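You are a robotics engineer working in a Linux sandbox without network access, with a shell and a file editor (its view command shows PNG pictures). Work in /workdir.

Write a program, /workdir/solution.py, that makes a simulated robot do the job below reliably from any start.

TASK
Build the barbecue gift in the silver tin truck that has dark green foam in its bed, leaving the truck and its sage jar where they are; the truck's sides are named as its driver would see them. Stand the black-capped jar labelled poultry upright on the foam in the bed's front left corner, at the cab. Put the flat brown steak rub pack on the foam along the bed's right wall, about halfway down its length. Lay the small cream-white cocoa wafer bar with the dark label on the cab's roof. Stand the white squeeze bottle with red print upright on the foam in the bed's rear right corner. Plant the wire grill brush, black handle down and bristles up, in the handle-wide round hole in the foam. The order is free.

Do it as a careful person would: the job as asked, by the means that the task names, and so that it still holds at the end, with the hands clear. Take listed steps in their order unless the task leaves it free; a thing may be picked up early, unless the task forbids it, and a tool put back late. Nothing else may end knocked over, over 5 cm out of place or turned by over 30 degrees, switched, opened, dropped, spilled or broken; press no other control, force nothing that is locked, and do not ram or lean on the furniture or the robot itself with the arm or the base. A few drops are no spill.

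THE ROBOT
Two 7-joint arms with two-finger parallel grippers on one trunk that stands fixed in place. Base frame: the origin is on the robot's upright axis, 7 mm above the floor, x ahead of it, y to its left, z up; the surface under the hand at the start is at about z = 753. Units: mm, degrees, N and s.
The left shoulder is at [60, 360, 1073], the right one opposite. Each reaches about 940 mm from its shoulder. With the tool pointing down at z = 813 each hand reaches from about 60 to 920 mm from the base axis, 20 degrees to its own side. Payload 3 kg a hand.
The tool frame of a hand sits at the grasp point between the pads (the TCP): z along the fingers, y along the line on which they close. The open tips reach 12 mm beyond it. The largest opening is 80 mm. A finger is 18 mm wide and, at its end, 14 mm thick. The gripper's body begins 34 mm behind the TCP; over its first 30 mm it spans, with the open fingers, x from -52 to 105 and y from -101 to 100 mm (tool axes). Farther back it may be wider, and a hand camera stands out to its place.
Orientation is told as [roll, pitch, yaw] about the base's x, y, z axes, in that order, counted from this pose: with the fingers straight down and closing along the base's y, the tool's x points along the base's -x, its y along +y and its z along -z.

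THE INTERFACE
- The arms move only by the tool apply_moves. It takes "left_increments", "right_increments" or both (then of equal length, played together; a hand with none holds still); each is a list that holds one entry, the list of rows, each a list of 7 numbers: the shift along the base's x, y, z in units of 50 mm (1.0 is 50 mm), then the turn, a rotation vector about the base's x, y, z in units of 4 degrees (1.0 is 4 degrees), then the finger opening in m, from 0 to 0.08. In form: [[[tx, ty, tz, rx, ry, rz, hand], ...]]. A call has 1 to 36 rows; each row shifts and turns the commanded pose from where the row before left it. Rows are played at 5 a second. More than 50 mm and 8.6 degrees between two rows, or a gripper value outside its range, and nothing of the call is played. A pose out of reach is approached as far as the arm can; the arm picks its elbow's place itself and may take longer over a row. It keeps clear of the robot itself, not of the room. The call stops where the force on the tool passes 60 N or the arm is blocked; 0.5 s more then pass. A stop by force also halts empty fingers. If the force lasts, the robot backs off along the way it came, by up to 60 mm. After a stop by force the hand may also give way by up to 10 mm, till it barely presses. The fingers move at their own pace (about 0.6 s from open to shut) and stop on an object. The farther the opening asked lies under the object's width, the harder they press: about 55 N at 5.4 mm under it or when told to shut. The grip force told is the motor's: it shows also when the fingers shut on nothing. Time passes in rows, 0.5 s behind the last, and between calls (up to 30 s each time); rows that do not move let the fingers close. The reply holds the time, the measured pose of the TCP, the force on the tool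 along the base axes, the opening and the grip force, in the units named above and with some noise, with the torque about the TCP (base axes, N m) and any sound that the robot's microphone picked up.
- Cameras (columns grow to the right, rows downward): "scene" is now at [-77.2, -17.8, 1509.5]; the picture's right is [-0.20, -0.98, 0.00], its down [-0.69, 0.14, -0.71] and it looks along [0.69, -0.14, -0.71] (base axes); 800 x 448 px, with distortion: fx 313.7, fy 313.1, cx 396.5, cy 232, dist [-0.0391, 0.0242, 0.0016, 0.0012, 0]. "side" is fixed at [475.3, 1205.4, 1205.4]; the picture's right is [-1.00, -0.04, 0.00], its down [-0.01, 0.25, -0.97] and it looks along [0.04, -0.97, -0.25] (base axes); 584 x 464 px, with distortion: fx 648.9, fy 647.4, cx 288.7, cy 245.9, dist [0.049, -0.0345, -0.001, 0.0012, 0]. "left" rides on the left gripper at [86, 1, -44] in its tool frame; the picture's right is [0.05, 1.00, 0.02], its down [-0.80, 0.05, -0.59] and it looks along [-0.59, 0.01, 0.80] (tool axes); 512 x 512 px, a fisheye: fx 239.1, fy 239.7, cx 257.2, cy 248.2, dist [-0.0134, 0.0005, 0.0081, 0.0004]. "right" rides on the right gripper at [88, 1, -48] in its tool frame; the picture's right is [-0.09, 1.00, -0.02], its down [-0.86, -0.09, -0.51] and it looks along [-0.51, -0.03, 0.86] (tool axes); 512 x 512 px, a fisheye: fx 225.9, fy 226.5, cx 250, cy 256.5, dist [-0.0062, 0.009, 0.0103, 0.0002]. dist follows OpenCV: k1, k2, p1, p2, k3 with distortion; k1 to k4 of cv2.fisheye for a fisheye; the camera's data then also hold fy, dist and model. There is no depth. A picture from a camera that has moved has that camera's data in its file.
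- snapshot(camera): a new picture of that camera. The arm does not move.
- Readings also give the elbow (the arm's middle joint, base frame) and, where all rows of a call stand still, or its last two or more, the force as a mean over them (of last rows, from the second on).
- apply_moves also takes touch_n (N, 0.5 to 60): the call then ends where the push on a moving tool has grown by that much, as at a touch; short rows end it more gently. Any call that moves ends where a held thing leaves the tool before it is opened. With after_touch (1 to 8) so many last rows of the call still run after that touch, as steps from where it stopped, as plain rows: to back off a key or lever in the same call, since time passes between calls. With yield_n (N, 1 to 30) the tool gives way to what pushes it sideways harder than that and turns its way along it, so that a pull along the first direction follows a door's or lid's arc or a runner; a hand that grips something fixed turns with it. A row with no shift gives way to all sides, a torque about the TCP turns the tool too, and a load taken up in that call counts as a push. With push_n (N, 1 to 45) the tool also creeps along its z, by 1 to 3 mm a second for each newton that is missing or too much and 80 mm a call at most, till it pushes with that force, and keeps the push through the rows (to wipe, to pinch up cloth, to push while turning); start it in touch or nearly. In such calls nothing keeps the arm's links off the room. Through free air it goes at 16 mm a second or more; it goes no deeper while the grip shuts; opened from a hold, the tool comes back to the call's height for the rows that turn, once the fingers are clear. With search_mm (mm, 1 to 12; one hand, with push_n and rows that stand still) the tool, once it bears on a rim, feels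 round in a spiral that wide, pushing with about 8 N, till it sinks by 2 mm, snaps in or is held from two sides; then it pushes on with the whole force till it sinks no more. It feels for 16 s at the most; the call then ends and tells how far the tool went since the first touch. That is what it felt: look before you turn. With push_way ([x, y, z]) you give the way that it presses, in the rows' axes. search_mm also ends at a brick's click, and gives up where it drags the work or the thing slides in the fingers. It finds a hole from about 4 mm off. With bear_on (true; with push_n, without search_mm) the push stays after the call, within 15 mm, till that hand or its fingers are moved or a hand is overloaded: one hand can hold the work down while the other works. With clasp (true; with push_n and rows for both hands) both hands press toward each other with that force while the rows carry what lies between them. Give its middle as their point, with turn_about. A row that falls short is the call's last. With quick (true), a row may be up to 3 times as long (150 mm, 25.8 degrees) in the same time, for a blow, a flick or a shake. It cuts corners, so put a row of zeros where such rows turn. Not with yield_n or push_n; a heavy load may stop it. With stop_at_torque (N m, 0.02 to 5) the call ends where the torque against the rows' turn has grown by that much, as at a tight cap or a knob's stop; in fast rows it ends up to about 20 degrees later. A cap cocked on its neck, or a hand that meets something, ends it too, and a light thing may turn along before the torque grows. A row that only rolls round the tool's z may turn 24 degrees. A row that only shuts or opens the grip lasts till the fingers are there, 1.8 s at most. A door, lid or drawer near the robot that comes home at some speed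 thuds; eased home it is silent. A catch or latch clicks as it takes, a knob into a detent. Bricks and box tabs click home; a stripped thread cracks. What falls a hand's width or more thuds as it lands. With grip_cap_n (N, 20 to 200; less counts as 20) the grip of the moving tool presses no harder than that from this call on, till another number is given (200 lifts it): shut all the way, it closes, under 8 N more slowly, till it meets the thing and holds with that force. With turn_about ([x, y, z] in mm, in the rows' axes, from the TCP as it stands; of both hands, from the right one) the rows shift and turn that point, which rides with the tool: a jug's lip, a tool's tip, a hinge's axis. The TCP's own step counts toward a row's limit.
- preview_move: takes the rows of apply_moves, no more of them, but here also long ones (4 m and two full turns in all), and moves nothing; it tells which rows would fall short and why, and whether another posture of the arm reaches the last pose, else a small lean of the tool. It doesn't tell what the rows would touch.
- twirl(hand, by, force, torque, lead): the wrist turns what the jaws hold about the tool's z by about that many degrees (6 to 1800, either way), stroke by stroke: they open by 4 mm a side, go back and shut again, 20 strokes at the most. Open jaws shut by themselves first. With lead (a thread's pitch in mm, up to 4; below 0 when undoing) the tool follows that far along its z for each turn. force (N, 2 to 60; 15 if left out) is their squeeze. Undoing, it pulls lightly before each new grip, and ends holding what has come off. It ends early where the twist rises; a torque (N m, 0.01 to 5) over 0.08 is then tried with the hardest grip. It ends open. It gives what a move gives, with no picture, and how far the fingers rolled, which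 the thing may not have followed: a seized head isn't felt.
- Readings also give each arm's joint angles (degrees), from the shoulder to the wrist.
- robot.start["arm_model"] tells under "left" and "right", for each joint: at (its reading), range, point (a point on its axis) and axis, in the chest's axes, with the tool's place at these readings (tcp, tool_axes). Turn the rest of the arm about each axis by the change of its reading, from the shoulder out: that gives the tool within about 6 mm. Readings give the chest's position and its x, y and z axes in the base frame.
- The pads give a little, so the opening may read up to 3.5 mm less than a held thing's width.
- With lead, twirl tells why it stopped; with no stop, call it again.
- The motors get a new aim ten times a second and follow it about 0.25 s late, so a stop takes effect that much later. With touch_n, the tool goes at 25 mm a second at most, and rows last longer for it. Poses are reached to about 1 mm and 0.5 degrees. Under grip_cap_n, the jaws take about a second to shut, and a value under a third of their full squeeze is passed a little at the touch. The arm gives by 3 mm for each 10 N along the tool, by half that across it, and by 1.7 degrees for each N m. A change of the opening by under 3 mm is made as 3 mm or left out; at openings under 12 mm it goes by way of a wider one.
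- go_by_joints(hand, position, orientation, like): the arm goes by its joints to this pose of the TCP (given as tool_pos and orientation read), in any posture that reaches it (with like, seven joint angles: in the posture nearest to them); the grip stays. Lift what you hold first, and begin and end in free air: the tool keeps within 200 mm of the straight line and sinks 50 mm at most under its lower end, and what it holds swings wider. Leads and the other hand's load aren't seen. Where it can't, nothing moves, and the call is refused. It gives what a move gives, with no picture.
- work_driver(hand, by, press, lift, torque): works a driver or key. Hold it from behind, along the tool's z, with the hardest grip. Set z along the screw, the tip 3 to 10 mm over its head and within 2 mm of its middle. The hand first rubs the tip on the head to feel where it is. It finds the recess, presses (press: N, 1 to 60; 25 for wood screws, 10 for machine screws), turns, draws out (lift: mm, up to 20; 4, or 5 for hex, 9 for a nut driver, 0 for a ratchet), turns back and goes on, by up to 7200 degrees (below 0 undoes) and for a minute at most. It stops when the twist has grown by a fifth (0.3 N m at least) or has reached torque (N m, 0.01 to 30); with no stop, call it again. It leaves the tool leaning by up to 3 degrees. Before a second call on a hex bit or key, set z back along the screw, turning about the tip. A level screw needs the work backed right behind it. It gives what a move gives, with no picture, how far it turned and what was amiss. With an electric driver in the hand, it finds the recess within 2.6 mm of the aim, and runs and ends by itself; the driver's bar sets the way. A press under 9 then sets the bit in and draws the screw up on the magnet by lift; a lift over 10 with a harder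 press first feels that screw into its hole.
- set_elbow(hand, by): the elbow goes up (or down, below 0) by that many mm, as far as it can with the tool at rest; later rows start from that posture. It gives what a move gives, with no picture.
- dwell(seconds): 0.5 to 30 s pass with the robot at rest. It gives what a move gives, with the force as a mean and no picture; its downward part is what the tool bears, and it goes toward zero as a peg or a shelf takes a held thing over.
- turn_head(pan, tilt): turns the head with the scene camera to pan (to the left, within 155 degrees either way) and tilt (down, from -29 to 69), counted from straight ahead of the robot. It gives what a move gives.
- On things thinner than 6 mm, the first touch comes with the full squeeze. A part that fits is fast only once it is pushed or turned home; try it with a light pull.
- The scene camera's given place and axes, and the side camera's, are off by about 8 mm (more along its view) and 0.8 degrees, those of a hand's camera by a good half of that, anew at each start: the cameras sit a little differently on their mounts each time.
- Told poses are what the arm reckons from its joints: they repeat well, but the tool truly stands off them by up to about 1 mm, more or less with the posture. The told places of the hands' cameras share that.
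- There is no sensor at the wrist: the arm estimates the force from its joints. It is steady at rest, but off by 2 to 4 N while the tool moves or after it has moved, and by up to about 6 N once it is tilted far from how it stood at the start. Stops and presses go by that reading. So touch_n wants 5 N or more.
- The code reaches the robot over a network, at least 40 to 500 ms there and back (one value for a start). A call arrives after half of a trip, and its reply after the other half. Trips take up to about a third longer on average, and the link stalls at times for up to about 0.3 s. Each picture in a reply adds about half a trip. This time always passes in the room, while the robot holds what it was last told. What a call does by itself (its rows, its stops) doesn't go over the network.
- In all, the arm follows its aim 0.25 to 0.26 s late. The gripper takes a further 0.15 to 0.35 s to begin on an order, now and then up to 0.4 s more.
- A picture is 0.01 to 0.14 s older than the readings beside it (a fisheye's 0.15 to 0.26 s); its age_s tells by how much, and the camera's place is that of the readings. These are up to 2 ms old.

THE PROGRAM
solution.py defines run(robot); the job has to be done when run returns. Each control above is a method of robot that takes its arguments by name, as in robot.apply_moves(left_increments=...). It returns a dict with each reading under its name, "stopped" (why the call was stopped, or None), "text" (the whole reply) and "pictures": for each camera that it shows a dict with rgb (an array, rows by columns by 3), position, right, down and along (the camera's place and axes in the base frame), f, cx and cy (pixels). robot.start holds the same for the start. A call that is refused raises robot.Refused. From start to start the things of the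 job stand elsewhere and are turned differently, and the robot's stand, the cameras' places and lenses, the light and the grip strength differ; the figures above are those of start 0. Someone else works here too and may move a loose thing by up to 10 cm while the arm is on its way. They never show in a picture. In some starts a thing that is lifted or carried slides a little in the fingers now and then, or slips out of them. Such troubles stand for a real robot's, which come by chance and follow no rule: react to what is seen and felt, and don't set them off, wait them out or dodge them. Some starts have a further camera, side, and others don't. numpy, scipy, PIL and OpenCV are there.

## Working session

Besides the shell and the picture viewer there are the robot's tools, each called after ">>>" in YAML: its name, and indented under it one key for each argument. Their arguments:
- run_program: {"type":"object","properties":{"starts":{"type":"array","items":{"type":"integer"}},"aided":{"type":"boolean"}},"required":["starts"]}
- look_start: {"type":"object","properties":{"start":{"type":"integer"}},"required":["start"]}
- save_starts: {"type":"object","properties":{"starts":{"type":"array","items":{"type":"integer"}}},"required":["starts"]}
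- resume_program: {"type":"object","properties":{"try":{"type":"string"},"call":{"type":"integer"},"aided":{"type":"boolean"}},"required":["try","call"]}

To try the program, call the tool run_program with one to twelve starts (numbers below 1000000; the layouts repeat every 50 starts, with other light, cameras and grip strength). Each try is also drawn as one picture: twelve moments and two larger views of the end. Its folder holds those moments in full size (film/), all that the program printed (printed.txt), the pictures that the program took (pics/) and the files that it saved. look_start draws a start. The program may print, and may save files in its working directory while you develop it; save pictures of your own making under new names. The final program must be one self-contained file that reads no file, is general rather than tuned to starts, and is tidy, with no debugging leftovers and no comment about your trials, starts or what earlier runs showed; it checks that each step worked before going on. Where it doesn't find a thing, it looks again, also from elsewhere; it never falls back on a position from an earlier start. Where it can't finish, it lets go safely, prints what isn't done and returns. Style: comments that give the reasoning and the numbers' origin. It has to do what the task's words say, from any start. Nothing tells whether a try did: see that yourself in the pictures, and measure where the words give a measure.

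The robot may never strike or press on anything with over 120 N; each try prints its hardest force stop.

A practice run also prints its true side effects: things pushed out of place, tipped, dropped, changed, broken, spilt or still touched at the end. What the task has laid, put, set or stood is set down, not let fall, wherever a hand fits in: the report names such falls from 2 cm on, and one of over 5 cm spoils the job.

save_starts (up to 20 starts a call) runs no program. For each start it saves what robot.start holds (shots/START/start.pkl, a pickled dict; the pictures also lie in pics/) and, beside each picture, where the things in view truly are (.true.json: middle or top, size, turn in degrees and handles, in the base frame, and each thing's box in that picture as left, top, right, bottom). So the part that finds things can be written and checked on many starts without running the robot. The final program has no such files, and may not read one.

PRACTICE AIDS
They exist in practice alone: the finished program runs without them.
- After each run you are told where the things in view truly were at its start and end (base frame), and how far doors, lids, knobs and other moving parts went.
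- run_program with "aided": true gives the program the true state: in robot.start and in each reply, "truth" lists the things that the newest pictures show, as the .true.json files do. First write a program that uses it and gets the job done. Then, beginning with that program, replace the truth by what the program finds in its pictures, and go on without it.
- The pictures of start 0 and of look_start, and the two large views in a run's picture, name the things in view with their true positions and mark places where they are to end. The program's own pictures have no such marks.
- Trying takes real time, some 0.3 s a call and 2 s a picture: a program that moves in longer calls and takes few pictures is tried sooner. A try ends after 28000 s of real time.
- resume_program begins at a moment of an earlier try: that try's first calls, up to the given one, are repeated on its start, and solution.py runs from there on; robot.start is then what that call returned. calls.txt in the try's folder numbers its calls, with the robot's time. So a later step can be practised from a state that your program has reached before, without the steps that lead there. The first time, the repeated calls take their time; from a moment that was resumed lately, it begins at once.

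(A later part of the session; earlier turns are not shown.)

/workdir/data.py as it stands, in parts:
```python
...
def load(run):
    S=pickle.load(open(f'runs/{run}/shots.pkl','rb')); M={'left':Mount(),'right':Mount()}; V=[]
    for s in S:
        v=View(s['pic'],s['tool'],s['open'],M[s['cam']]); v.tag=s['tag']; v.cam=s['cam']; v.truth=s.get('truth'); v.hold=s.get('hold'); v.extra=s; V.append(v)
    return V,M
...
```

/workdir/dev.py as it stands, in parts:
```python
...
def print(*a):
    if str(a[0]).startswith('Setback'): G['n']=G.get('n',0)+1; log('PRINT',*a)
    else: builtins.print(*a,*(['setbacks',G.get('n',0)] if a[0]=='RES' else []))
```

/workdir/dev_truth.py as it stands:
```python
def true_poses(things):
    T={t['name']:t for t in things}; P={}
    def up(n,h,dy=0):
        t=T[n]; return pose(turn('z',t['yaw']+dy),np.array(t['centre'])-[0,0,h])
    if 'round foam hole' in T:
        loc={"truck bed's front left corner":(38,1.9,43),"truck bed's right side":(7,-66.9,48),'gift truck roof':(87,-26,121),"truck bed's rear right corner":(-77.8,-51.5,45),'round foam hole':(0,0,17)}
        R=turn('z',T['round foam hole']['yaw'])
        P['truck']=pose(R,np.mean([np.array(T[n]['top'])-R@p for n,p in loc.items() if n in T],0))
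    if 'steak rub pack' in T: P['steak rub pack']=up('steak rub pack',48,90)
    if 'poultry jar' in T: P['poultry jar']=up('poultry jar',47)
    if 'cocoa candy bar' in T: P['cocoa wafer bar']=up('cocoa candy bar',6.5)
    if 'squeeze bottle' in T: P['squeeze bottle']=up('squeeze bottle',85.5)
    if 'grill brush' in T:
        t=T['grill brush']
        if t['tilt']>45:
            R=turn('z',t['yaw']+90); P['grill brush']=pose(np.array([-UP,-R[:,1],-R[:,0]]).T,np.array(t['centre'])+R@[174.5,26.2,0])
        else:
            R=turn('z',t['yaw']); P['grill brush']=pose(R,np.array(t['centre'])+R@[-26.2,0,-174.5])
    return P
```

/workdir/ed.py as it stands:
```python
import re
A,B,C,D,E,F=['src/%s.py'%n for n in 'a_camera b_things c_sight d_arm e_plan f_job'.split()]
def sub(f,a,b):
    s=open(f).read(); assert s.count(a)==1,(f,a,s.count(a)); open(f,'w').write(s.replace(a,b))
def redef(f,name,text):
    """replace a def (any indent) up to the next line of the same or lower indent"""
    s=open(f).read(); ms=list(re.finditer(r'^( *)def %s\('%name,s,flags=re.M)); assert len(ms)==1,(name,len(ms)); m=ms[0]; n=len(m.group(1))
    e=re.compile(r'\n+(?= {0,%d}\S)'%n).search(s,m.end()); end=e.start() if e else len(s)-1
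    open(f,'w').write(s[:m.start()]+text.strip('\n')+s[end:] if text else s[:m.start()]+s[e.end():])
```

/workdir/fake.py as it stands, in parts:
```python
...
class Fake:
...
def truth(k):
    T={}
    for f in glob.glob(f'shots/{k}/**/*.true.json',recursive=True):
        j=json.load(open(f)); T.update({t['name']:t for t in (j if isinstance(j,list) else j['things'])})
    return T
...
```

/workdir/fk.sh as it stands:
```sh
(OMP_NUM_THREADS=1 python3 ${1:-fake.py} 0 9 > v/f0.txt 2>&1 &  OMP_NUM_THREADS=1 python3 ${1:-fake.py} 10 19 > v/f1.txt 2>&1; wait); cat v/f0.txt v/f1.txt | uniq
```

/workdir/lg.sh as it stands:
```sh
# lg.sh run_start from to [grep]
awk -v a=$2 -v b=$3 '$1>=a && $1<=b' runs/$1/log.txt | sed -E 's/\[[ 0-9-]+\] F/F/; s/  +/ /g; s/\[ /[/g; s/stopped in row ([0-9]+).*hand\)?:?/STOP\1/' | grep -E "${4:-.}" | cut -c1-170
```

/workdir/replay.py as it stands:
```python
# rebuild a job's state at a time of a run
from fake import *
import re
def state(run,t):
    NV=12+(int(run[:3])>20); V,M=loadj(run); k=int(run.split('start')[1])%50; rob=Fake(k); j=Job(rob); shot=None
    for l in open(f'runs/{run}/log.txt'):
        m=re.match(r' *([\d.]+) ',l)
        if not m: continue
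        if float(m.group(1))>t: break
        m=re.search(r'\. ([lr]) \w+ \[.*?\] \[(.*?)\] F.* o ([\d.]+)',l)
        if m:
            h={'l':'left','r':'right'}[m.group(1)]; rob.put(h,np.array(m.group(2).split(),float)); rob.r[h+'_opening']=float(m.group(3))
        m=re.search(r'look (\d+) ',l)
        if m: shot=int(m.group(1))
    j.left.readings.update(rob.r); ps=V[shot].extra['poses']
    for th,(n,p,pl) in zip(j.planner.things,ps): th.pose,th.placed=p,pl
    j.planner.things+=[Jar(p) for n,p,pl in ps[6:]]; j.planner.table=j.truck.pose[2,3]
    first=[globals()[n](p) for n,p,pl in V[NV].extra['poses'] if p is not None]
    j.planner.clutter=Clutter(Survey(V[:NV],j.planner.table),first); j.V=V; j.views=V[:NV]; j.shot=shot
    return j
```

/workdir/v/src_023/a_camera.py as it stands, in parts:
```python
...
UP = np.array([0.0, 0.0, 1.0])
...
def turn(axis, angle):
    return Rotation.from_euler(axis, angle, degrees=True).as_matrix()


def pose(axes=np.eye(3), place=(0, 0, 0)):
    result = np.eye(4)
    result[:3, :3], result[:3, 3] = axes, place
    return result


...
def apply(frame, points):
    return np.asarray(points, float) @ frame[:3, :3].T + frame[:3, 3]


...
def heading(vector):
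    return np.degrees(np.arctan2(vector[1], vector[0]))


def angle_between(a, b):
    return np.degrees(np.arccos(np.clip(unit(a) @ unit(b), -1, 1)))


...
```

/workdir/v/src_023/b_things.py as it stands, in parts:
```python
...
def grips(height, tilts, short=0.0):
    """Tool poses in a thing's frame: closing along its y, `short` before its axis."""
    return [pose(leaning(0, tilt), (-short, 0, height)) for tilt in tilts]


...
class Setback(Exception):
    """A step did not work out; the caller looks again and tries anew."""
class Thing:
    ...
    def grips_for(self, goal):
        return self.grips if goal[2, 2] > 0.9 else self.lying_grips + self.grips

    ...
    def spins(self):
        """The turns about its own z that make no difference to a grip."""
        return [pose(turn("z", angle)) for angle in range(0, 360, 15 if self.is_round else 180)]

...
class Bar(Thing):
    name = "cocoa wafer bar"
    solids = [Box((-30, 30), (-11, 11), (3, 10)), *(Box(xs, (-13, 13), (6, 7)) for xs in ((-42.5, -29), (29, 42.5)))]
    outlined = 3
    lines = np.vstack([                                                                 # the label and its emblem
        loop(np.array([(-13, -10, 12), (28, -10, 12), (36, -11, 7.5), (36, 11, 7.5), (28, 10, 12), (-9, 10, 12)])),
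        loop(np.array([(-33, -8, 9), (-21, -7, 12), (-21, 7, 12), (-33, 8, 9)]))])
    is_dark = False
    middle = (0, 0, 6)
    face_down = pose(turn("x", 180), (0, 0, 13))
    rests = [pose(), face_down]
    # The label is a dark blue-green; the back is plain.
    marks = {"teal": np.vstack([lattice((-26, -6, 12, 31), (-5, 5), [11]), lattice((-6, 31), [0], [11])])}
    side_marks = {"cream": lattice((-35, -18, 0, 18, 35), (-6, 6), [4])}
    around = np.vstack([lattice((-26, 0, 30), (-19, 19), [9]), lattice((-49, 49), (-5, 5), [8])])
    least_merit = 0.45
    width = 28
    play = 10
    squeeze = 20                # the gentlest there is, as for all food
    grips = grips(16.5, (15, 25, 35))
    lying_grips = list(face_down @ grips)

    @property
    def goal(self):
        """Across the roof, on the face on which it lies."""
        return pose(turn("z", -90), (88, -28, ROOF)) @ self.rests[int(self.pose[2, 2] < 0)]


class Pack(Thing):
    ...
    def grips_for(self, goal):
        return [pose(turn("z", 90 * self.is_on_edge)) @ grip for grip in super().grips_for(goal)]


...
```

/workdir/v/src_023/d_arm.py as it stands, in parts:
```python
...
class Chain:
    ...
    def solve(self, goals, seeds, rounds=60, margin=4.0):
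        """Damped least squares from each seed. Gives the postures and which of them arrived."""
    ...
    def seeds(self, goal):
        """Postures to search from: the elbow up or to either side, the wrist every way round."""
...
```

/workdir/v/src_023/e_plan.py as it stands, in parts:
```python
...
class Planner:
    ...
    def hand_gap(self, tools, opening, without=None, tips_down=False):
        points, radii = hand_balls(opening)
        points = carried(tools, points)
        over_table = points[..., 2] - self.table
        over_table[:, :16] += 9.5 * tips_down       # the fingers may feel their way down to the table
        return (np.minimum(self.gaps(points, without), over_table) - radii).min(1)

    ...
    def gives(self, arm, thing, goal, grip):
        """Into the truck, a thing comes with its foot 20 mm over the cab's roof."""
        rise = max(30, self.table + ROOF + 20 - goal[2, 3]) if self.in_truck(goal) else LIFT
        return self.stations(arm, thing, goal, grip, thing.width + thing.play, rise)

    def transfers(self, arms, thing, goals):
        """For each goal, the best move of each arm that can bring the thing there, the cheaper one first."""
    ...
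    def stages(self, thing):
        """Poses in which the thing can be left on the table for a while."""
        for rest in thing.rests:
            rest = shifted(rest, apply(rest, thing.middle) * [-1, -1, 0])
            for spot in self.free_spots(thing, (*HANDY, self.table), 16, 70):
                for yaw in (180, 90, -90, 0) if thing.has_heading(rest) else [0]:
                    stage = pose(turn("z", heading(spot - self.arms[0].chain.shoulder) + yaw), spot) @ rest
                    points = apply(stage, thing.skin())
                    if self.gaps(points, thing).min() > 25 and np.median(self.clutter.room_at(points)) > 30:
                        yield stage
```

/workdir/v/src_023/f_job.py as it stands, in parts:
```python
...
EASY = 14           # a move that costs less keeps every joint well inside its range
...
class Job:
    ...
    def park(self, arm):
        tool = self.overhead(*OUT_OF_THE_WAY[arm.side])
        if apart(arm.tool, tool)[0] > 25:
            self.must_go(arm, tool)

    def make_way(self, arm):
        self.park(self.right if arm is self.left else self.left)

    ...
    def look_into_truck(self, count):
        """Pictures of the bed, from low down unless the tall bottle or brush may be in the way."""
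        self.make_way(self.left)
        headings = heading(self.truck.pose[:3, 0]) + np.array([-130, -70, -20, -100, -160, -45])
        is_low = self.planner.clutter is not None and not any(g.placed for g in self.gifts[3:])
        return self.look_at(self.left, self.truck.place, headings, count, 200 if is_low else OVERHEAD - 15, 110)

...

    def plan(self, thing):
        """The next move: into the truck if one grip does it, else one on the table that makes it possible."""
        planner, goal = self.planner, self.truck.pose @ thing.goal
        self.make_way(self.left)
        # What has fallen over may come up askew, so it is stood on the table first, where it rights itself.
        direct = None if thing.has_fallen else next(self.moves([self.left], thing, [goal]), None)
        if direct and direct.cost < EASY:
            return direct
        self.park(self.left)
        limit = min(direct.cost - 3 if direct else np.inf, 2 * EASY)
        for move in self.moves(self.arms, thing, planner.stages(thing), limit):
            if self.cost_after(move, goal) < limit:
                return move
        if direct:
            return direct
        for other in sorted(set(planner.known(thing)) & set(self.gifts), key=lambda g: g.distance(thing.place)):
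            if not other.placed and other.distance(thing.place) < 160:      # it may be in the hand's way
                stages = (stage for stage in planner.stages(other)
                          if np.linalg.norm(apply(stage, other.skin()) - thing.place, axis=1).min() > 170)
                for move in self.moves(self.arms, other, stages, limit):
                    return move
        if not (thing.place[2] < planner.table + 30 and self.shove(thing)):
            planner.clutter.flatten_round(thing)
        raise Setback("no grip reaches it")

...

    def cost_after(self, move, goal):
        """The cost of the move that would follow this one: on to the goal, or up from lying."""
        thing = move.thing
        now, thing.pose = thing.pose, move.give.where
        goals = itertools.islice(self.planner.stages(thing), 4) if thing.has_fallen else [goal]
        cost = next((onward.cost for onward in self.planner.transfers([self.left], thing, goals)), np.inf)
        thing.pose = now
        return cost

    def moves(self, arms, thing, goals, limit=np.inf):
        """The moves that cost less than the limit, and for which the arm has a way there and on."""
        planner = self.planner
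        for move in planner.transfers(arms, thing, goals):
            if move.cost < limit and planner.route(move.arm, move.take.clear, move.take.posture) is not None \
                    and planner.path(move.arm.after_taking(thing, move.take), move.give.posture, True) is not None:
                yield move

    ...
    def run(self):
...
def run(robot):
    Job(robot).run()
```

```bash
cd /workdir; cat > t63.py <<'E'
from replay import *
j=state('025_start26',258); p=j.planner; 
for t in j.gifts[1:2]:
  goal=j.truck.pose@t.goal
  for a in j.arms:
    j.make_way(a)
    for g in t.grips:
        s=p.gives(a,t,goal,g)
        gaps=[p.hand_gap((goal@sp@g)[None],t.width+t.play,t,True)[0].round() for sp in t.spins()]
        ik=[]
        for sp in t.spins():
            tool=goal@sp@g; q,ok=a.chain.solve(tool,a.chain.seeds(tool),margin=10); ik.append(int(q[ok][:,3].max()) if ok.any() else None)
        print(a.side,round(angle_between(g[:3,2],-UP)),len(s),s and round(s[0].cost,1),gaps,ik)
E
python3 t63.py; sed -n 1,75p fake.py | cut -c1-200 | sed -n 36,75p
```

```text
        s.planner.table=P['truck'][2,3]; s.planner.clutter=NoC(s.planner.table); s.is_jar_chosen=True; s.tweak()
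    def tweak(s): pass
    def follow(s,t,*a,**k): s.robot.w=t.width; return True
    def inspect(s,*a,**k):
        s.out.append('v%d'%len(s.look_into_truck(2))); s.truck.touched=False
        for t in s.gifts: t.confirmed=True
    def look_past_load(s,arm,*a,**k): pass
    def bring_to_truck(s,*a): r=Job.bring_to_truck(s,*a); s.out.append('h%d'%s.robot.top if r else 'NOLOOKOUT'); return r
    def pick_up(s,arm,*a): Job.pick_up(s,arm,*a); s.robot.top=0; s.robot.arm=arm; s.robot.tb=s.planner.table
    def lower(s,arm,tool,*a,**k): arm.slide(tool); return True
    def search(s,t): pass
    def shove(s,t):
        old=Arm.feel; P=[]
        def f(a,g,*b,**k): P.append(g[:3,3]); return old(a,g,*b,**k)
        Arm.feel=f
        try: r=Job.shove(s,t)
        finally: Arm.feel=old
        s.out.append('SHOVE' if r else 'noshove')
        if r: t.pose=shifted(t.pose,(P[1]-P[0])*[.87,.87,0])
        return r
    def plan(s,t):
        r=Job.plan(s,t); s.out.append('%s:%s%s %.1f/%.1f'%(r.thing.name.split()[-1],r.arm.side[0],'' if s.planner.in_truck(r.give.where) else '*',r.take.cost,r.give.cost)); return r
if __name__=='__main__':
    for k in range(int(sys.argv[1]),int(sys.argv[2])+1):
        t0=time.time(); j=J(Fake(k)); j.T=truth(k)
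        try: j.run()
        except (Setback,RuntimeError) as e: print('FAIL',e)
        print(k,*j.out,j.robot.n,'%.0fs'%(time.time()-t0),flush=True)Traceback (most recent call last):
  File "/workdir/t63.py", line 2, in <module>
    j=state('025_start26',258); p=j.planner;
  File "/workdir/replay.py", line 5, in state
    NV=12+(int(run[:3])>20); V,M=loadj(run); k=int(run.split('start')[1])%50; rob=Fake(k); j=Job(rob); shot=None
                                                                                  ~~~~^^^
  File "/workdir/fake.py", line 7, in __init__
    s.start=pickle.load(open(f'shots/{k}/start.pkl','rb')); s.r=dict(s.start); s.ch={h:Chain(s.start,h) for h in('left','right')}; s.n=0; s.w=0
                        ~~~~^^^^^^^^^^^^^^^^^^^^^^^^^^^^^
FileNotFoundError: [Errno 2] No such file or directory: 'shots/26/start.pkl'
```

```bash
cd /workdir && sed -i 's/rob=Fake(k); j=Job(rob)/rob=Fake(k if k<20 else 0); j=Job(rob)/' replay.py && python3 t63.py; sed -n 1,35p fake.py | cut -c1-220
```

```text
left 25 0 [] [np.float64(17.0), np.float64(30.0)] [None, None]
left 32 0 [] [np.float64(11.0), np.float64(29.0)] [None, None]
left 40 0 [] [np.float64(5.0), np.float64(28.0)] [None, None]
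left 15 0 [] [np.float64(23.0), np.float64(31.0)] [None, None]
left 52 0 [] [np.float64(-10.0), np.float64(32.0)] [43, None]
left 62 0 [] [np.float64(-13.0), np.float64(32.0)] [42, None]
left 75 0 [] [np.float64(-16.0), np.float64(32.0)] [None, None]
left 88 0 [] [np.float64(-19.0), np.float64(31.0)] [None, None]
right 25 12 0.0 [np.float64(17.0), np.float64(30.0)] [68, None]
right 32 12 0.5 [np.float64(11.0), np.float64(29.0)] [73, None]
right 40 11 1.7 [np.float64(5.0), np.float64(28.0)] [77, None]
right 15 12 0.1 [np.float64(23.0), np.float64(31.0)] [57, None]
right 52 0 [] [np.float64(-10.0), np.float64(32.0)] [84, None]
right 62 0 [] [np.float64(-13.0), np.float64(32.0)] [86, None]
right 75 0 [] [np.float64(-16.0), np.float64(32.0)] [86, None]
right 88 0 [] [np.float64(-19.0), np.float64(31.0)] [83, None]
# offline kinematic stand-in: true poses, no pictures. usage: fake.py first last
from data import *
import json,f_job
class Fake:
    class Refused(Exception): pass
    def __init__(s,k):
        s.start=pickle.load(open(f'shots/{k}/start.pkl','rb')); s.r=dict(s.start); s.ch={h:Chain(s.start,h) for h in('left','right')}; s.n=0; s.w=0
    def put(s,h,q):
        T=s.ch[h].forward(q[None])[0][0]; s.n+=1
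        if getattr(s,'arm',0) and s.arm.held: s.top=max(s.top,apply(T@s.arm.hold,s.arm.held.skin())[:,2].min()-s.tb)
        s.r.update({h+'_joint angles':q,h+'_tool_pos':T[:3,3],h+'_orientation':Rotation.from_matrix(T[:3,:3]@TOOL_DOWN).as_euler('xyz',degrees=True),'stopped':None}); return s.r
    def go_by_joints(s,hand,position,orientation,like): return s.put(hand,np.array(like))
    def dwell(s,seconds): return s.r
    def snapshot(s,camera): return s.start
    def apply_moves(s,**k):
        h='left' if 'left_increments' in k else 'right'; q=np.array(s.r[h+'_joint angles'],float); T=s.ch[h].forward(q[None])[0][0]
        for row in k[h+'_increments'][0]:
            T=pose(Rotation.from_rotvec(np.array(row[3:6])*4,degrees=True).as_matrix()@T[:3,:3],T[:3,3]+np.array(row[:3])*50)
        s.r[h+'_opening']=row[6]*1000 or s.w; s.r[h+'_grasp_force']=20*(row[6]==0)
        return s.put(h,s.ch[h].solve(T,q[None],margin=0)[0][0])
def truth(k):
    T={}
    for f in glob.glob(f'shots/{k}/**/*.true.json',recursive=True):
        j=json.load(open(f)); T.update({t['name']:t for t in (j if isinstance(j,list) else j['things'])})
    return T
class NoC:
    def __init__(s,z): s.ground=lattice(np.arange(330,720,8),np.arange(-300,400,8),[z]); s.elbow_room=np.full(len(s.ground),99)
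    def distance(s,p): return p[...,2]-600
    def room_at(s,p): return p[...,0]-200
f_job.fit_in_hand=lambda t,h,v:(1,h)
class J(Job):
    def survey(s):
        s.look_round(); T=s.T; P=true_poses(list(T.values())); s.truck.pose=P['truck']; s.out=[len(s.look_into_truck(3))]
        for t in s.planner.things: t.pose=P[t.name]
        s.planner.things+=[Jar(pose(place=np.array(T[n]['centre'])-[0,0,47])) for n in('garlic jar','paprika jar') if n in T]
```

```bash
cd /workdir && python3 - <<'E'
from ed import *
sub(F,'''        self.make_way(self.left)
        # What has fallen over may come up askew, so it is stood on the table first, where it rights itself.
        direct = None if thing.has_fallen else next(self.moves([self.left], thing, [goal]), None)
''','''        placer = self.placer(thing, goal)
        self.make_way(placer)
        # What has fallen over may come up askew, so it is stood on the table first, where it rights itself.
        direct = None if thing.has_fallen else next(self.moves([placer], thing, [goal]), None)
''')
sub(F,'''        self.park(self.left)
        limit =''','''        self.park(placer)
        limit =''')
sub(F,'''self.cost_after(move, goal) < limit''','''self.cost_after(move, placer, goal) < limit''')
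sub(F,'''    def cost_after(self, move, goal):''','''    def cost_after(self, move, placer, goal):''')
sub(F,'''self.planner.transfers([self.left], thing, goals)''','''self.planner.transfers([placer], thing, goals)''')
sub(F,'''    def plan(self, thing):
''','''    def placer(self, thing, goal):
        """The arm to put the thing into the truck. The left one is preferred, as its camera measures the truck."""
        costs = {}
        for arm in self.arms:
            self.make_way(arm)
            gives = [give for grip in thing.grips_for(goal) for give in self.planner.gives(arm, thing, goal, grip)]
            if gives:
                costs[arm] = min(give.cost for give in gives)
                if costs[arm] < EASY / 3:
                    return arm
        if not costs:
            raise Setback("its place is out of reach")
        return min(costs, key=costs.get)

    def plan(self, thing):
''')
sub(E,'''        """Poses in which the thing can be left on the table for a while."""
        for rest in thing.rests:
''','''        """Poses in which the thing can be left on the table for a while. What stands is never laid down."""
        for rest in thing.rests[:1] if thing.pose[2, 2] > 0.9 else thing.rests:
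''')
E
cat > fk2.py <<'E'
from fake import *
import os
class K(J):
    def tweak(s):
        x,y,yaw=s.to; c=apply(s.truck.pose,(38,2,0)); M=pose(turn('z',yaw-heading(s.truck.pose[:3,0])),(x,y,0))@pose(place=-c*[1,1,0])
        for t in s.planner.things: t.pose=M@t.pose
        s.out=[s.to,len(s.look_into_truck(3))]
O=int(os.environ.get('O',0))
for k in range(int(sys.argv[1]),int(sys.argv[2])+1):
    t0=time.time(); j=K(Fake(k)); j.T=truth(k); n=k+O
    j.to=list(itertools.product((740,800,860),(-100,-50,0,280),(60,76)))[n%24]
    try: j.run()
    except (Setback,RuntimeError) as e: print('FAIL',e)
    print(k,*[o for o in j.out if str(o)[0]!='h' and o!='v2'],'%.0fs'%(time.time()-t0),flush=True)
E
timeout 570 sh fk.sh fk2.py
```

```text
0 (740, -100, 60) 3 bar:l 0.5/2.4 pack:l 0.0/2.0 jar:l 0.0/0.7 bottle:l 0.3/0.5 brush:l 0.3/0.2 18s
1 (740, -100, 76) 3 bar:l 0.4/2.4 pack:r* 0.0/0.0 pack:l 0.0/4.3 jar:l 0.0/0.4 bottle:l 0.2/1.0 brush:l 0.3/0.1 21s
2 (740, -50, 60) 3 bar:l 0.5/2.4 pack:l 0.0/0.4 jar:l 0.0/0.3 bottle:l 0.0/0.0 brush:l 0.3/0.1 16s
3 (740, -50, 76) 3 bar:l 0.9/2.4 pack:l 0.6/0.8 jar:l 0.0/0.2 bottle:l 0.0/0.0 brush:l 0.4/0.3 15s
4 (740, 0, 60) 3 bar:l 0.5/2.3 pack:r* 0.6/0.0 pack:l 0.3/0.0 jar:l 0.0/0.2 bottle:l 0.0/0.0 brush:l 0.5/0.2 15s
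5 (740, 0, 76) 3 bar:l 0.4/2.2 pack:r* 0.0/0.0 pack:l 0.0/0.0 jar:l 0.0/0.0 bottle:l 0.0/0.0 brush:l 0.4/0.9 16s
6 (740, 280, 60) 3 bar:l 0.6/3.1 pack:l 0.1/0.5 jar:l 0.0/0.0 bottle:l 0.0/0.0 brush:l 1.3/0.0 13s
7 (740, 280, 76) 3 bar:l 0.4/2.3 pack:l 0.0/0.0 jar:l 0.0/0.0 bottle:l 0.0/0.0 brush:l 0.4/0.1 13s
8 (800, -100, 60) 3 bar:l 0.5/4.4 pack:r 1.0/0.5 jar:l 0.0/2.1 bottle:r 0.0/0.0 brush:l 0.4/0.1 18s
9 (800, -100, 76) 3 bar:l 0.5/2.8 pack:r 0.0/0.0 jar:l 0.0/2.1 bottle:r 0.0/0.0 brush:l 0.3/0.1 18s
10 (800, -50, 60) 3 bar:l 0.6/2.6 pack:r 0.0/0.0 jar:l 0.0/2.0 bottle:l 0.0/1.0 brush:l 0.3/0.1 19s
11 (800, -50, 76) 3 bar:l 0.5/2.6 pack:r 0.0/0.0 jar:l 0.0/1.5 bottle:r* 0.0/0.0 bottle:l 0.0/4.4 brush:l 0.5/0.3 32s
12 (800, 0, 60) 3 bar:l 0.5/2.6 pack:l 0.0/1.8 jar:l 0.0/0.5 bottle:l 0.0/0.5 brush:l 0.3/0.1 16s
13 (800, 0, 76) 3 bar:l 0.4/2.4 pack:l 0.0/2.9 jar:l 0.0/0.4 bottle:r* 0.0/0.0 bottle:l 0.0/0.6 brush:l 0.3/0.9 26s
14 (800, 280, 60) 3 bar:l 0.3/3.5 pack:l 0.1/0.5 jar:l 0.0/0.5 bottle:l 0.0/0.1 brush:l 0.8/0.0 14s
15 (800, 280, 76) 3 bar:l 0.6/2.7 pack:l 0.0/0.1 jar:l 0.0/0.0 bottle:l 0.0/0.0 brush:l 0.3/0.2 13s
Setback: its place is out of reach
Not done: the cocoa wafer bar is not in the truck.
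16 (860, -100, 60) 3 pack:r 0.0/0.7 jar:r 0.0/0.7 bottle:r 0.0/0.0 brush:l 0.3/2.0 21s
Setback: its place is out of reach
Not done: the cocoa wafer bar is not in the truck.
17 (860, -100, 76) 3 pack:r 0.0/1.3 jar:r 0.0/0.9 bottle:r 0.0/0.1 brush:r 0.3/0.0 21s
Setback: its place is out of reach
Not done: the cocoa wafer bar is not in the truck.
18 (860, -50, 60) 3 pack:r 0.6/2.3 jar:l 0.0/2.5 bottle:r 0.0/0.0 brush:l 0.3/0.2 20s
Setback: its place is out of reach
Not done: the cocoa wafer bar is not in the truck.
19 (860, -50, 76) 3 pack:r 0.0/2.7 jar:l 0.0/2.5 bottle:r 0.0/0.2 brush:l 0.3/1.0 19s
```

```bash
cd /workdir && sh lg.sh 025_start23 455 492 'inhand|TRUE|FIT sq|fingers' | cut -c1-125; echo; sh lg.sh 025_start23 255 292 'feel|SETB|slide' | cut -c1-135 | head -12
```

```text
 455.0 . l fingers [704.3 95.6 965. ] F [2.5 -0.3 -0.1] o 79.9 0.1 
 472.3 . l fingers [555.6 -107.7 904.9] F [2.5 0.9 -0.7] o 48.2 23.9 
 473.8 . l slide [555.5 -107.6 949.4] F [1.6 -1.8 -1.7] o 48.2 23.0 inhand [-52.4 -0.4 15. ] tilt 1
 475.2 . l swing [684.5 -80. 954.6] F [3.6 -0.3 -0.9] o 48.2 23.7 inhand [-52.6 0.8 15.1] tilt 1
 476.7 . l swing [747.4 -109.1 977.2] F [2. -1.3 -0.9] o 48.2 23.3 inhand [-52.2 -0.1 15.4] tilt 1
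 477.5 . l swing [765.2 -71.8 1000.7] F [3.3 -1.8 -0.3] o 48.2 22.8 inhand [-58.3 0.4 13.2] tilt 2
 478.4 . l swing [782.9 -34.9 1023.5] F [1.7 -1.4 0.4] o 48.2 23.1 inhand [-58.9 0.3 13.8] tilt 2
 479.3 . l swing [799.9 2.2 1045.7] F [1.4 -0.2 -1.4] o 48.2 23.6 inhand [-58.2 0.8 13.4] tilt 3
 484.3 . l feel [800.5 2.1 969. ] F [2.7 -0.3 0.2] o 48.2 23.2 inhand [-58.5 0.5 13.4] tilt 3
 485.1 . l slide [799.4 2.3 968.5] F [1.8 -0.8 -0.7] o 48.2 23.4 inhand [-58. 0.9 13.5] tilt 3
 485.8 . l slide [800.7 2.3 969.7] F [2.3 -1. -0.9] o 48.2 22.9 inhand [-58.1 0.7 13.7] tilt 3
 486.6 . l slide [800.2 2.4 969.1] F [2.8 -2. -0.5] o 48.2 22.9 inhand [-58.5 1.2 13.8] tilt 3

 265.4 . l feel [847.8 52.7 906. ] F [0.5 -0.8 0.2] o 40.9 17.7 inhand [-7. 2.3 28.8] tilt 0
 266.2 . l slide [847.8 52.5 905.6] F [0.8 -0.3 0.1] o 40.9 18.0 inhand [-6.6 2. 28.4] tilt 0
 267.8 . l feel [847.2 52. 905. ] F [0.2 -0.2 0.2] o 40.9 17.4 STOP5 [-7.3 1.8 28.6] tilt 0
 269.3 . l feel [847.7 51.8 905.1] F [0.4 -1.2 -0.3] o 40.9 17.5 STOP5 [-6.6 2.3 29. ] tilt 1
 270.1 . l slide [847.6 51.6 911. ] F [1.2 -0.1 -1.7] o 40.9 18.2 inhand [-7.4 2.5 28.5] tilt 1
 271.9 . l slide [848.2 52.8 983.7] F [0.5 -0.4 0. ] o 40.6 17.3 inhand [-7.1 2.6 28.4] tilt 0
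 281.9 . l feel [304.4 -256.4 859.2] F [0.4 0.7 0.1] o 39.9 15.8 inhand [-6.3 1.1 29.3] tilt 2
 282.7 . l slide [306.4 -256.5 858. ] F [0.5 0.7 0.5] o 39.9 15.0 inhand [-6.9 1.1 29.9] tilt 2
 283.4 . l slide [305.5 -256.4 857.8] F [1.3 0.4 0.1] o 39.9 15.9 inhand [-6.5 1.2 29.8] tilt 2
 284.2 . l slide [306.5 -256.4 859.2] F [1.1 0. -0.2] o 39.9 15.5 inhand [-6.3 1.1 29.3] tilt 2
 285.0 . l slide [305.5 -256.2 857.9] F [0.9 -0.1 0. ] o 39.9 15.7 inhand [-6.4 1.2 30. ] tilt 2
 288.3 . l feel [305.6 -257.2 842.6] F [1.4 -0.8 0.8] o 39.9 15.2 STOP14 [-6.2 1.3 29.7] tilt 2
```

```bash
cd /workdir && python3 - <<'E'
from ed import *
sub(B,'''    grips = grips(16.5, (15, 25, 35))
''','''    grips = grips(16.5, (15, 25, 35)) + grips(16.5, [45], 10)       # the tips stay 1.5 mm over the table
''')
E
sh lg.sh 025_start23 225 264 'inhand|TRUE|follow|fingers|FIT|look' | cut -c1-125; cat > t64.py <<'E'
from data import *
for d in sorted(glob.glob('runs/0[12]*')):
    run=d[5:]
    if int(run[:3])<18 or not glob.glob(d+'/shots.pkl'): continue
    S=pickle.load(open(d+'/shots.pkl','rb')); T={}
    for i,s in enumerate(S):
        T.update({t['name']:t for t in s['truth'] or []})
        if s['tag'].startswith('look_past_load steak') and any(t['name']=='steak rub pack' for t in s['truth']):
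            t=T['steak rub pack']; print(run[1:3],run[9:],i,'yaw %.0f'%((t['yaw']-heading(s['tool'][:3,1])+90)%180-90),'tilt',t['tilt'],'g%d'%round(angle_between(s['tool'][:3,2],-UP)),'o',s['open'],end=' | ')
E
python3 t64.py
```

```text
 232.4 look 19 pick_up steak rub pack
 232.4 follow steak rub pack None err [1.6 -3.7 -0. ] yaw 13.4
 239.8 . l fingers [306.4 -262.1 842.4] F [-0.2 0. -0.4] o 41.2 19.0 
 241.3 . l slide [306.7 -261.5 886.7] F [0.4 -1.6 -0.1] o 41.2 19.1 inhand [-8.2 -1.3 27.9] tilt 0
 243.9 . l swing [307.8 -261.3 971.8] F [-0.2 0.8 -1.3] o 40.9 17.8 inhand [-8.4 -1.4 27.9] tilt 0
 246.1 . l swing [447. -276.2 974. ] F [0.7 -0.2 -0.3] o 40.9 17.9 inhand [-9.1 -0.1 28.2] tilt 16
 247.6 . l swing [486.2 -290.3 957.1] F [1.4 1. 0.3] o 40.9 18.2 inhand [-9.9 0.4 28.4] tilt 20
 249.0 . l swing [571.2 -273.6 972.4] F [-0.6 -0.4 0.3] o 40.9 18.5 inhand [-9.4 1.1 28. ] tilt 22
 250.7 . l swing [686.3 -195.1 971.7] F [0.1 -0.6 0.8] o 40.9 18.1 inhand [-8.7 2. 29.1] tilt 17
 252.3 . l swing [788.1 -97.7 972. ] F [0.5 -0.5 -0.1] o 40.9 18.2 inhand [-7.3 2. 28.6] tilt 0
 254.0 . l swing [788.1 -96.7 891.7] F [0.2 -0.6 1.4] o 40.9 18.1 inhand [-7.1 2. 28.3] tilt 0
 256.6 . l swing [871.8 -83.4 957.2] F [1.3 -0.4 -1. ] o 40.9 17.9 inhand [-6.8 2.5 28.7] tilt 20
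 257.7 . l swing [877. -53.4 971.1] F [1.3 -1.2 0.2] o 40.9 17.7 inhand [-6.8 2.1 29. ] tilt 13
 258.7 . l swing [876.4 -2.6 959.4] F [0.9 -0.5 0.8] o 40.9 18.0 inhand [-7. 2.4 28.5] tilt 4
 260.4 . l swing [848. 52.8 982.7] F [0.7 0.6 -0.3] o 40.9 18.1 inhand [-7. 2.4 28.4] tilt 0
 261.4 look 20 look_past_load steak rub pack
 261.4 FIT truck 1 0.92 [0.3 0. ]
18 10 25 yaw 0 tilt 0 g15 o 39.9 | 18 11 20 yaw -0 tilt 0 g40 o 40.0 | 18 12 19 yaw 1 tilt 0 g25 o 40.2 | 18 13 20 yaw -0 tilt 1 g25 o 39.9 | 18 14 30 yaw 0 tilt 0 g25 o 40.0 | 18 15 20 yaw -0 tilt 0 g32 o 40.1 | 19 16 34 yaw 0 tilt 0 g25 o 40.0 | 19 17 25 yaw -0 tilt 0 g25 o 39.9 | 19 19 20 yaw 0 tilt 0 g25 o 40.0 | 19 61 20 yaw 0 tilt 1 g40 o 40.0 | 19 8 20 yaw 0 tilt 0 g25 o 39.9 | 20 11 23 yaw 0 tilt 0 g32 o 40.0 | 20 52 20 yaw -0 tilt 0 g25 o 39.9 | 20 55 30 yaw 0 tilt 0 g25 o 40.0 | 20 60 25 yaw 0 tilt 0 g15 o 40.0 | 20 64 20 yaw 0 tilt 0 g25 o 40.0 | 21 51 26 yaw 0 tilt 0 g25 o 40.0 | 21 53 20 yaw 0 tilt 0 g25 o 40.0 | 21 56 77 yaw 0 tilt 1 g32 o 40.0 | 21 57 20 yaw 0 tilt 0 g25 o 40.0 | 21 58 21 yaw 0 tilt 0 g25 o 39.9 | 21 59 26 yaw -0 tilt 0 g25 o 40.0 | 21 68 28 yaw 1 tilt 0 g32 o 40.0 | 22 50 21 yaw 1 tilt 0 g40 o 40.0 | 22 56 21 yaw 0 tilt 1 g32 o 40.0 | 22 62 20 yaw -0 tilt 0 g25 o 40.0 | 22 63 21 yaw 1 tilt 0 g25 o 39.9 | 22 65 21 yaw 0 tilt 0 g32 o 39.9 | 22 66 21 yaw 0 tilt 0 g25 o 39.9 | 25 23 20 yaw -9 tilt 1 g25 o 40.9 | 25 23 24 yaw -0 tilt 0 g25 o 39.9 | 25 28 21 yaw -1 tilt 0 g25 o 40.0 | 
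```

```bash
cd /workdir && ls && wc -l src/*.py && diff -r src v/src_023
```

```text
aided.py
base.py
build.py
cam.py
data.py
dev.py
dev_truth.py
e1.py
e2.py
e3.py
e4.py
e5.py
e6.py
e7.py
e8.py
ed.py
ends.py
fake.py
fk.sh
fk2.py
labels.py
lg.sh
margins.py
mc.py
mc.sh
mont.py
ng.sh
pics
replay.py
runs
shots
show.py
slips.py
smoke.py
solution.py
src
start0
summ.py
sv.sh
t1.py
t10.py
t11.py
t12.py
t13.py
t14.py
t15.py
t16.py
t17.py
t18.py
t19.py
t2.py
t20.py
t21.py
t22.py
t23.py
t24.py
t25.py
t26.py
t27.py
t28.py
t29.py
t3.py
t30.py
t31.py
t32.py
t33.py
t34.py
t35.py
t36.py
t37.py
t38.py
t39.py
t4.py
t40.py
t41.py
t42.py
t43.py
t44.py
t45.py
t46.py
t47.py
t48.py
t49.py
t5.py
t50.py
t51.py
t52.py
t53.py
t54.py
t55.py
t56.py
t57.py
t58.py
t59.py
t6.py
t60.py
t61.py
t62.py
t63.py
t64.py
t7.py
t8.py
t9.py
v
x_drop.py
x_labels.py
x_t.py
   342 src/a_camera.py
   299 src/b_things.py
   371 src/c_sight.py
   224 src/d_arm.py
   260 src/e_plan.py
   502 src/f_job.py
  1998 total
diff -r src/b_things.py v/src_023/b_things.py
204c204
<     grips = grips(16.5, (15, 25, 35)) + grips(16.5, [45], 10)       # the tips stay 1.5 mm over the table
---
>     grips = grips(16.5, (15, 25, 35))
diff -r src/e_plan.py v/src_023/e_plan.py
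252,253c252,253
<         """Poses in which the thing can be left on the table for a while. What stands is never laid down."""
<         for rest in thing.rests[:1] if thing.pose[2, 2] > 0.9 else thing.rests:
---
>         """Poses in which the thing can be left on the table for a while."""
>         for rest in thing.rests:
diff -r src/f_job.py v/src_023/f_job.py
249,262d248
<     def placer(self, thing, goal):
<         """The arm to put the thing into the truck. The left one is preferred, as its camera measures the truck."""
<         costs = {}
<         for arm in self.arms:
<             self.make_way(arm)
<             gives = [give for grip in thing.grips_for(goal) for give in self.planner.gives(arm, thing, goal, grip)]
<             if gives:
<                 costs[arm] = min(give.cost for give in gives)
<                 if costs[arm] < EASY / 3:
<                     return arm
<         if not costs:
<             raise Setback("its place is out of reach")
<         return min(costs, key=costs.get)
< 
266,267c252
<         placer = self.placer(thing, goal)
<         self.make_way(placer)
---
>         self.make_way(self.left)
269c254
<         direct = None if thing.has_fallen else next(self.moves([placer], thing, [goal]), None)
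---
>         direct = None if thing.has_fallen else next(self.moves([self.left], thing, [goal]), None)
272c257
<         self.park(placer)
---
>         self.park(self.left)
275c260
<             if self.cost_after(move, placer, goal) < limit:
---
>             if self.cost_after(move, goal) < limit:
303c288
<     def cost_after(self, move, placer, goal):
---
>     def cost_after(self, move, goal):
308c293
<         cost = next((onward.cost for onward in self.planner.transfers([placer], thing, goals)), np.inf)
---
>         cost = next((onward.cost for onward in self.planner.transfers([self.left], thing, goals)), np.inf)
```

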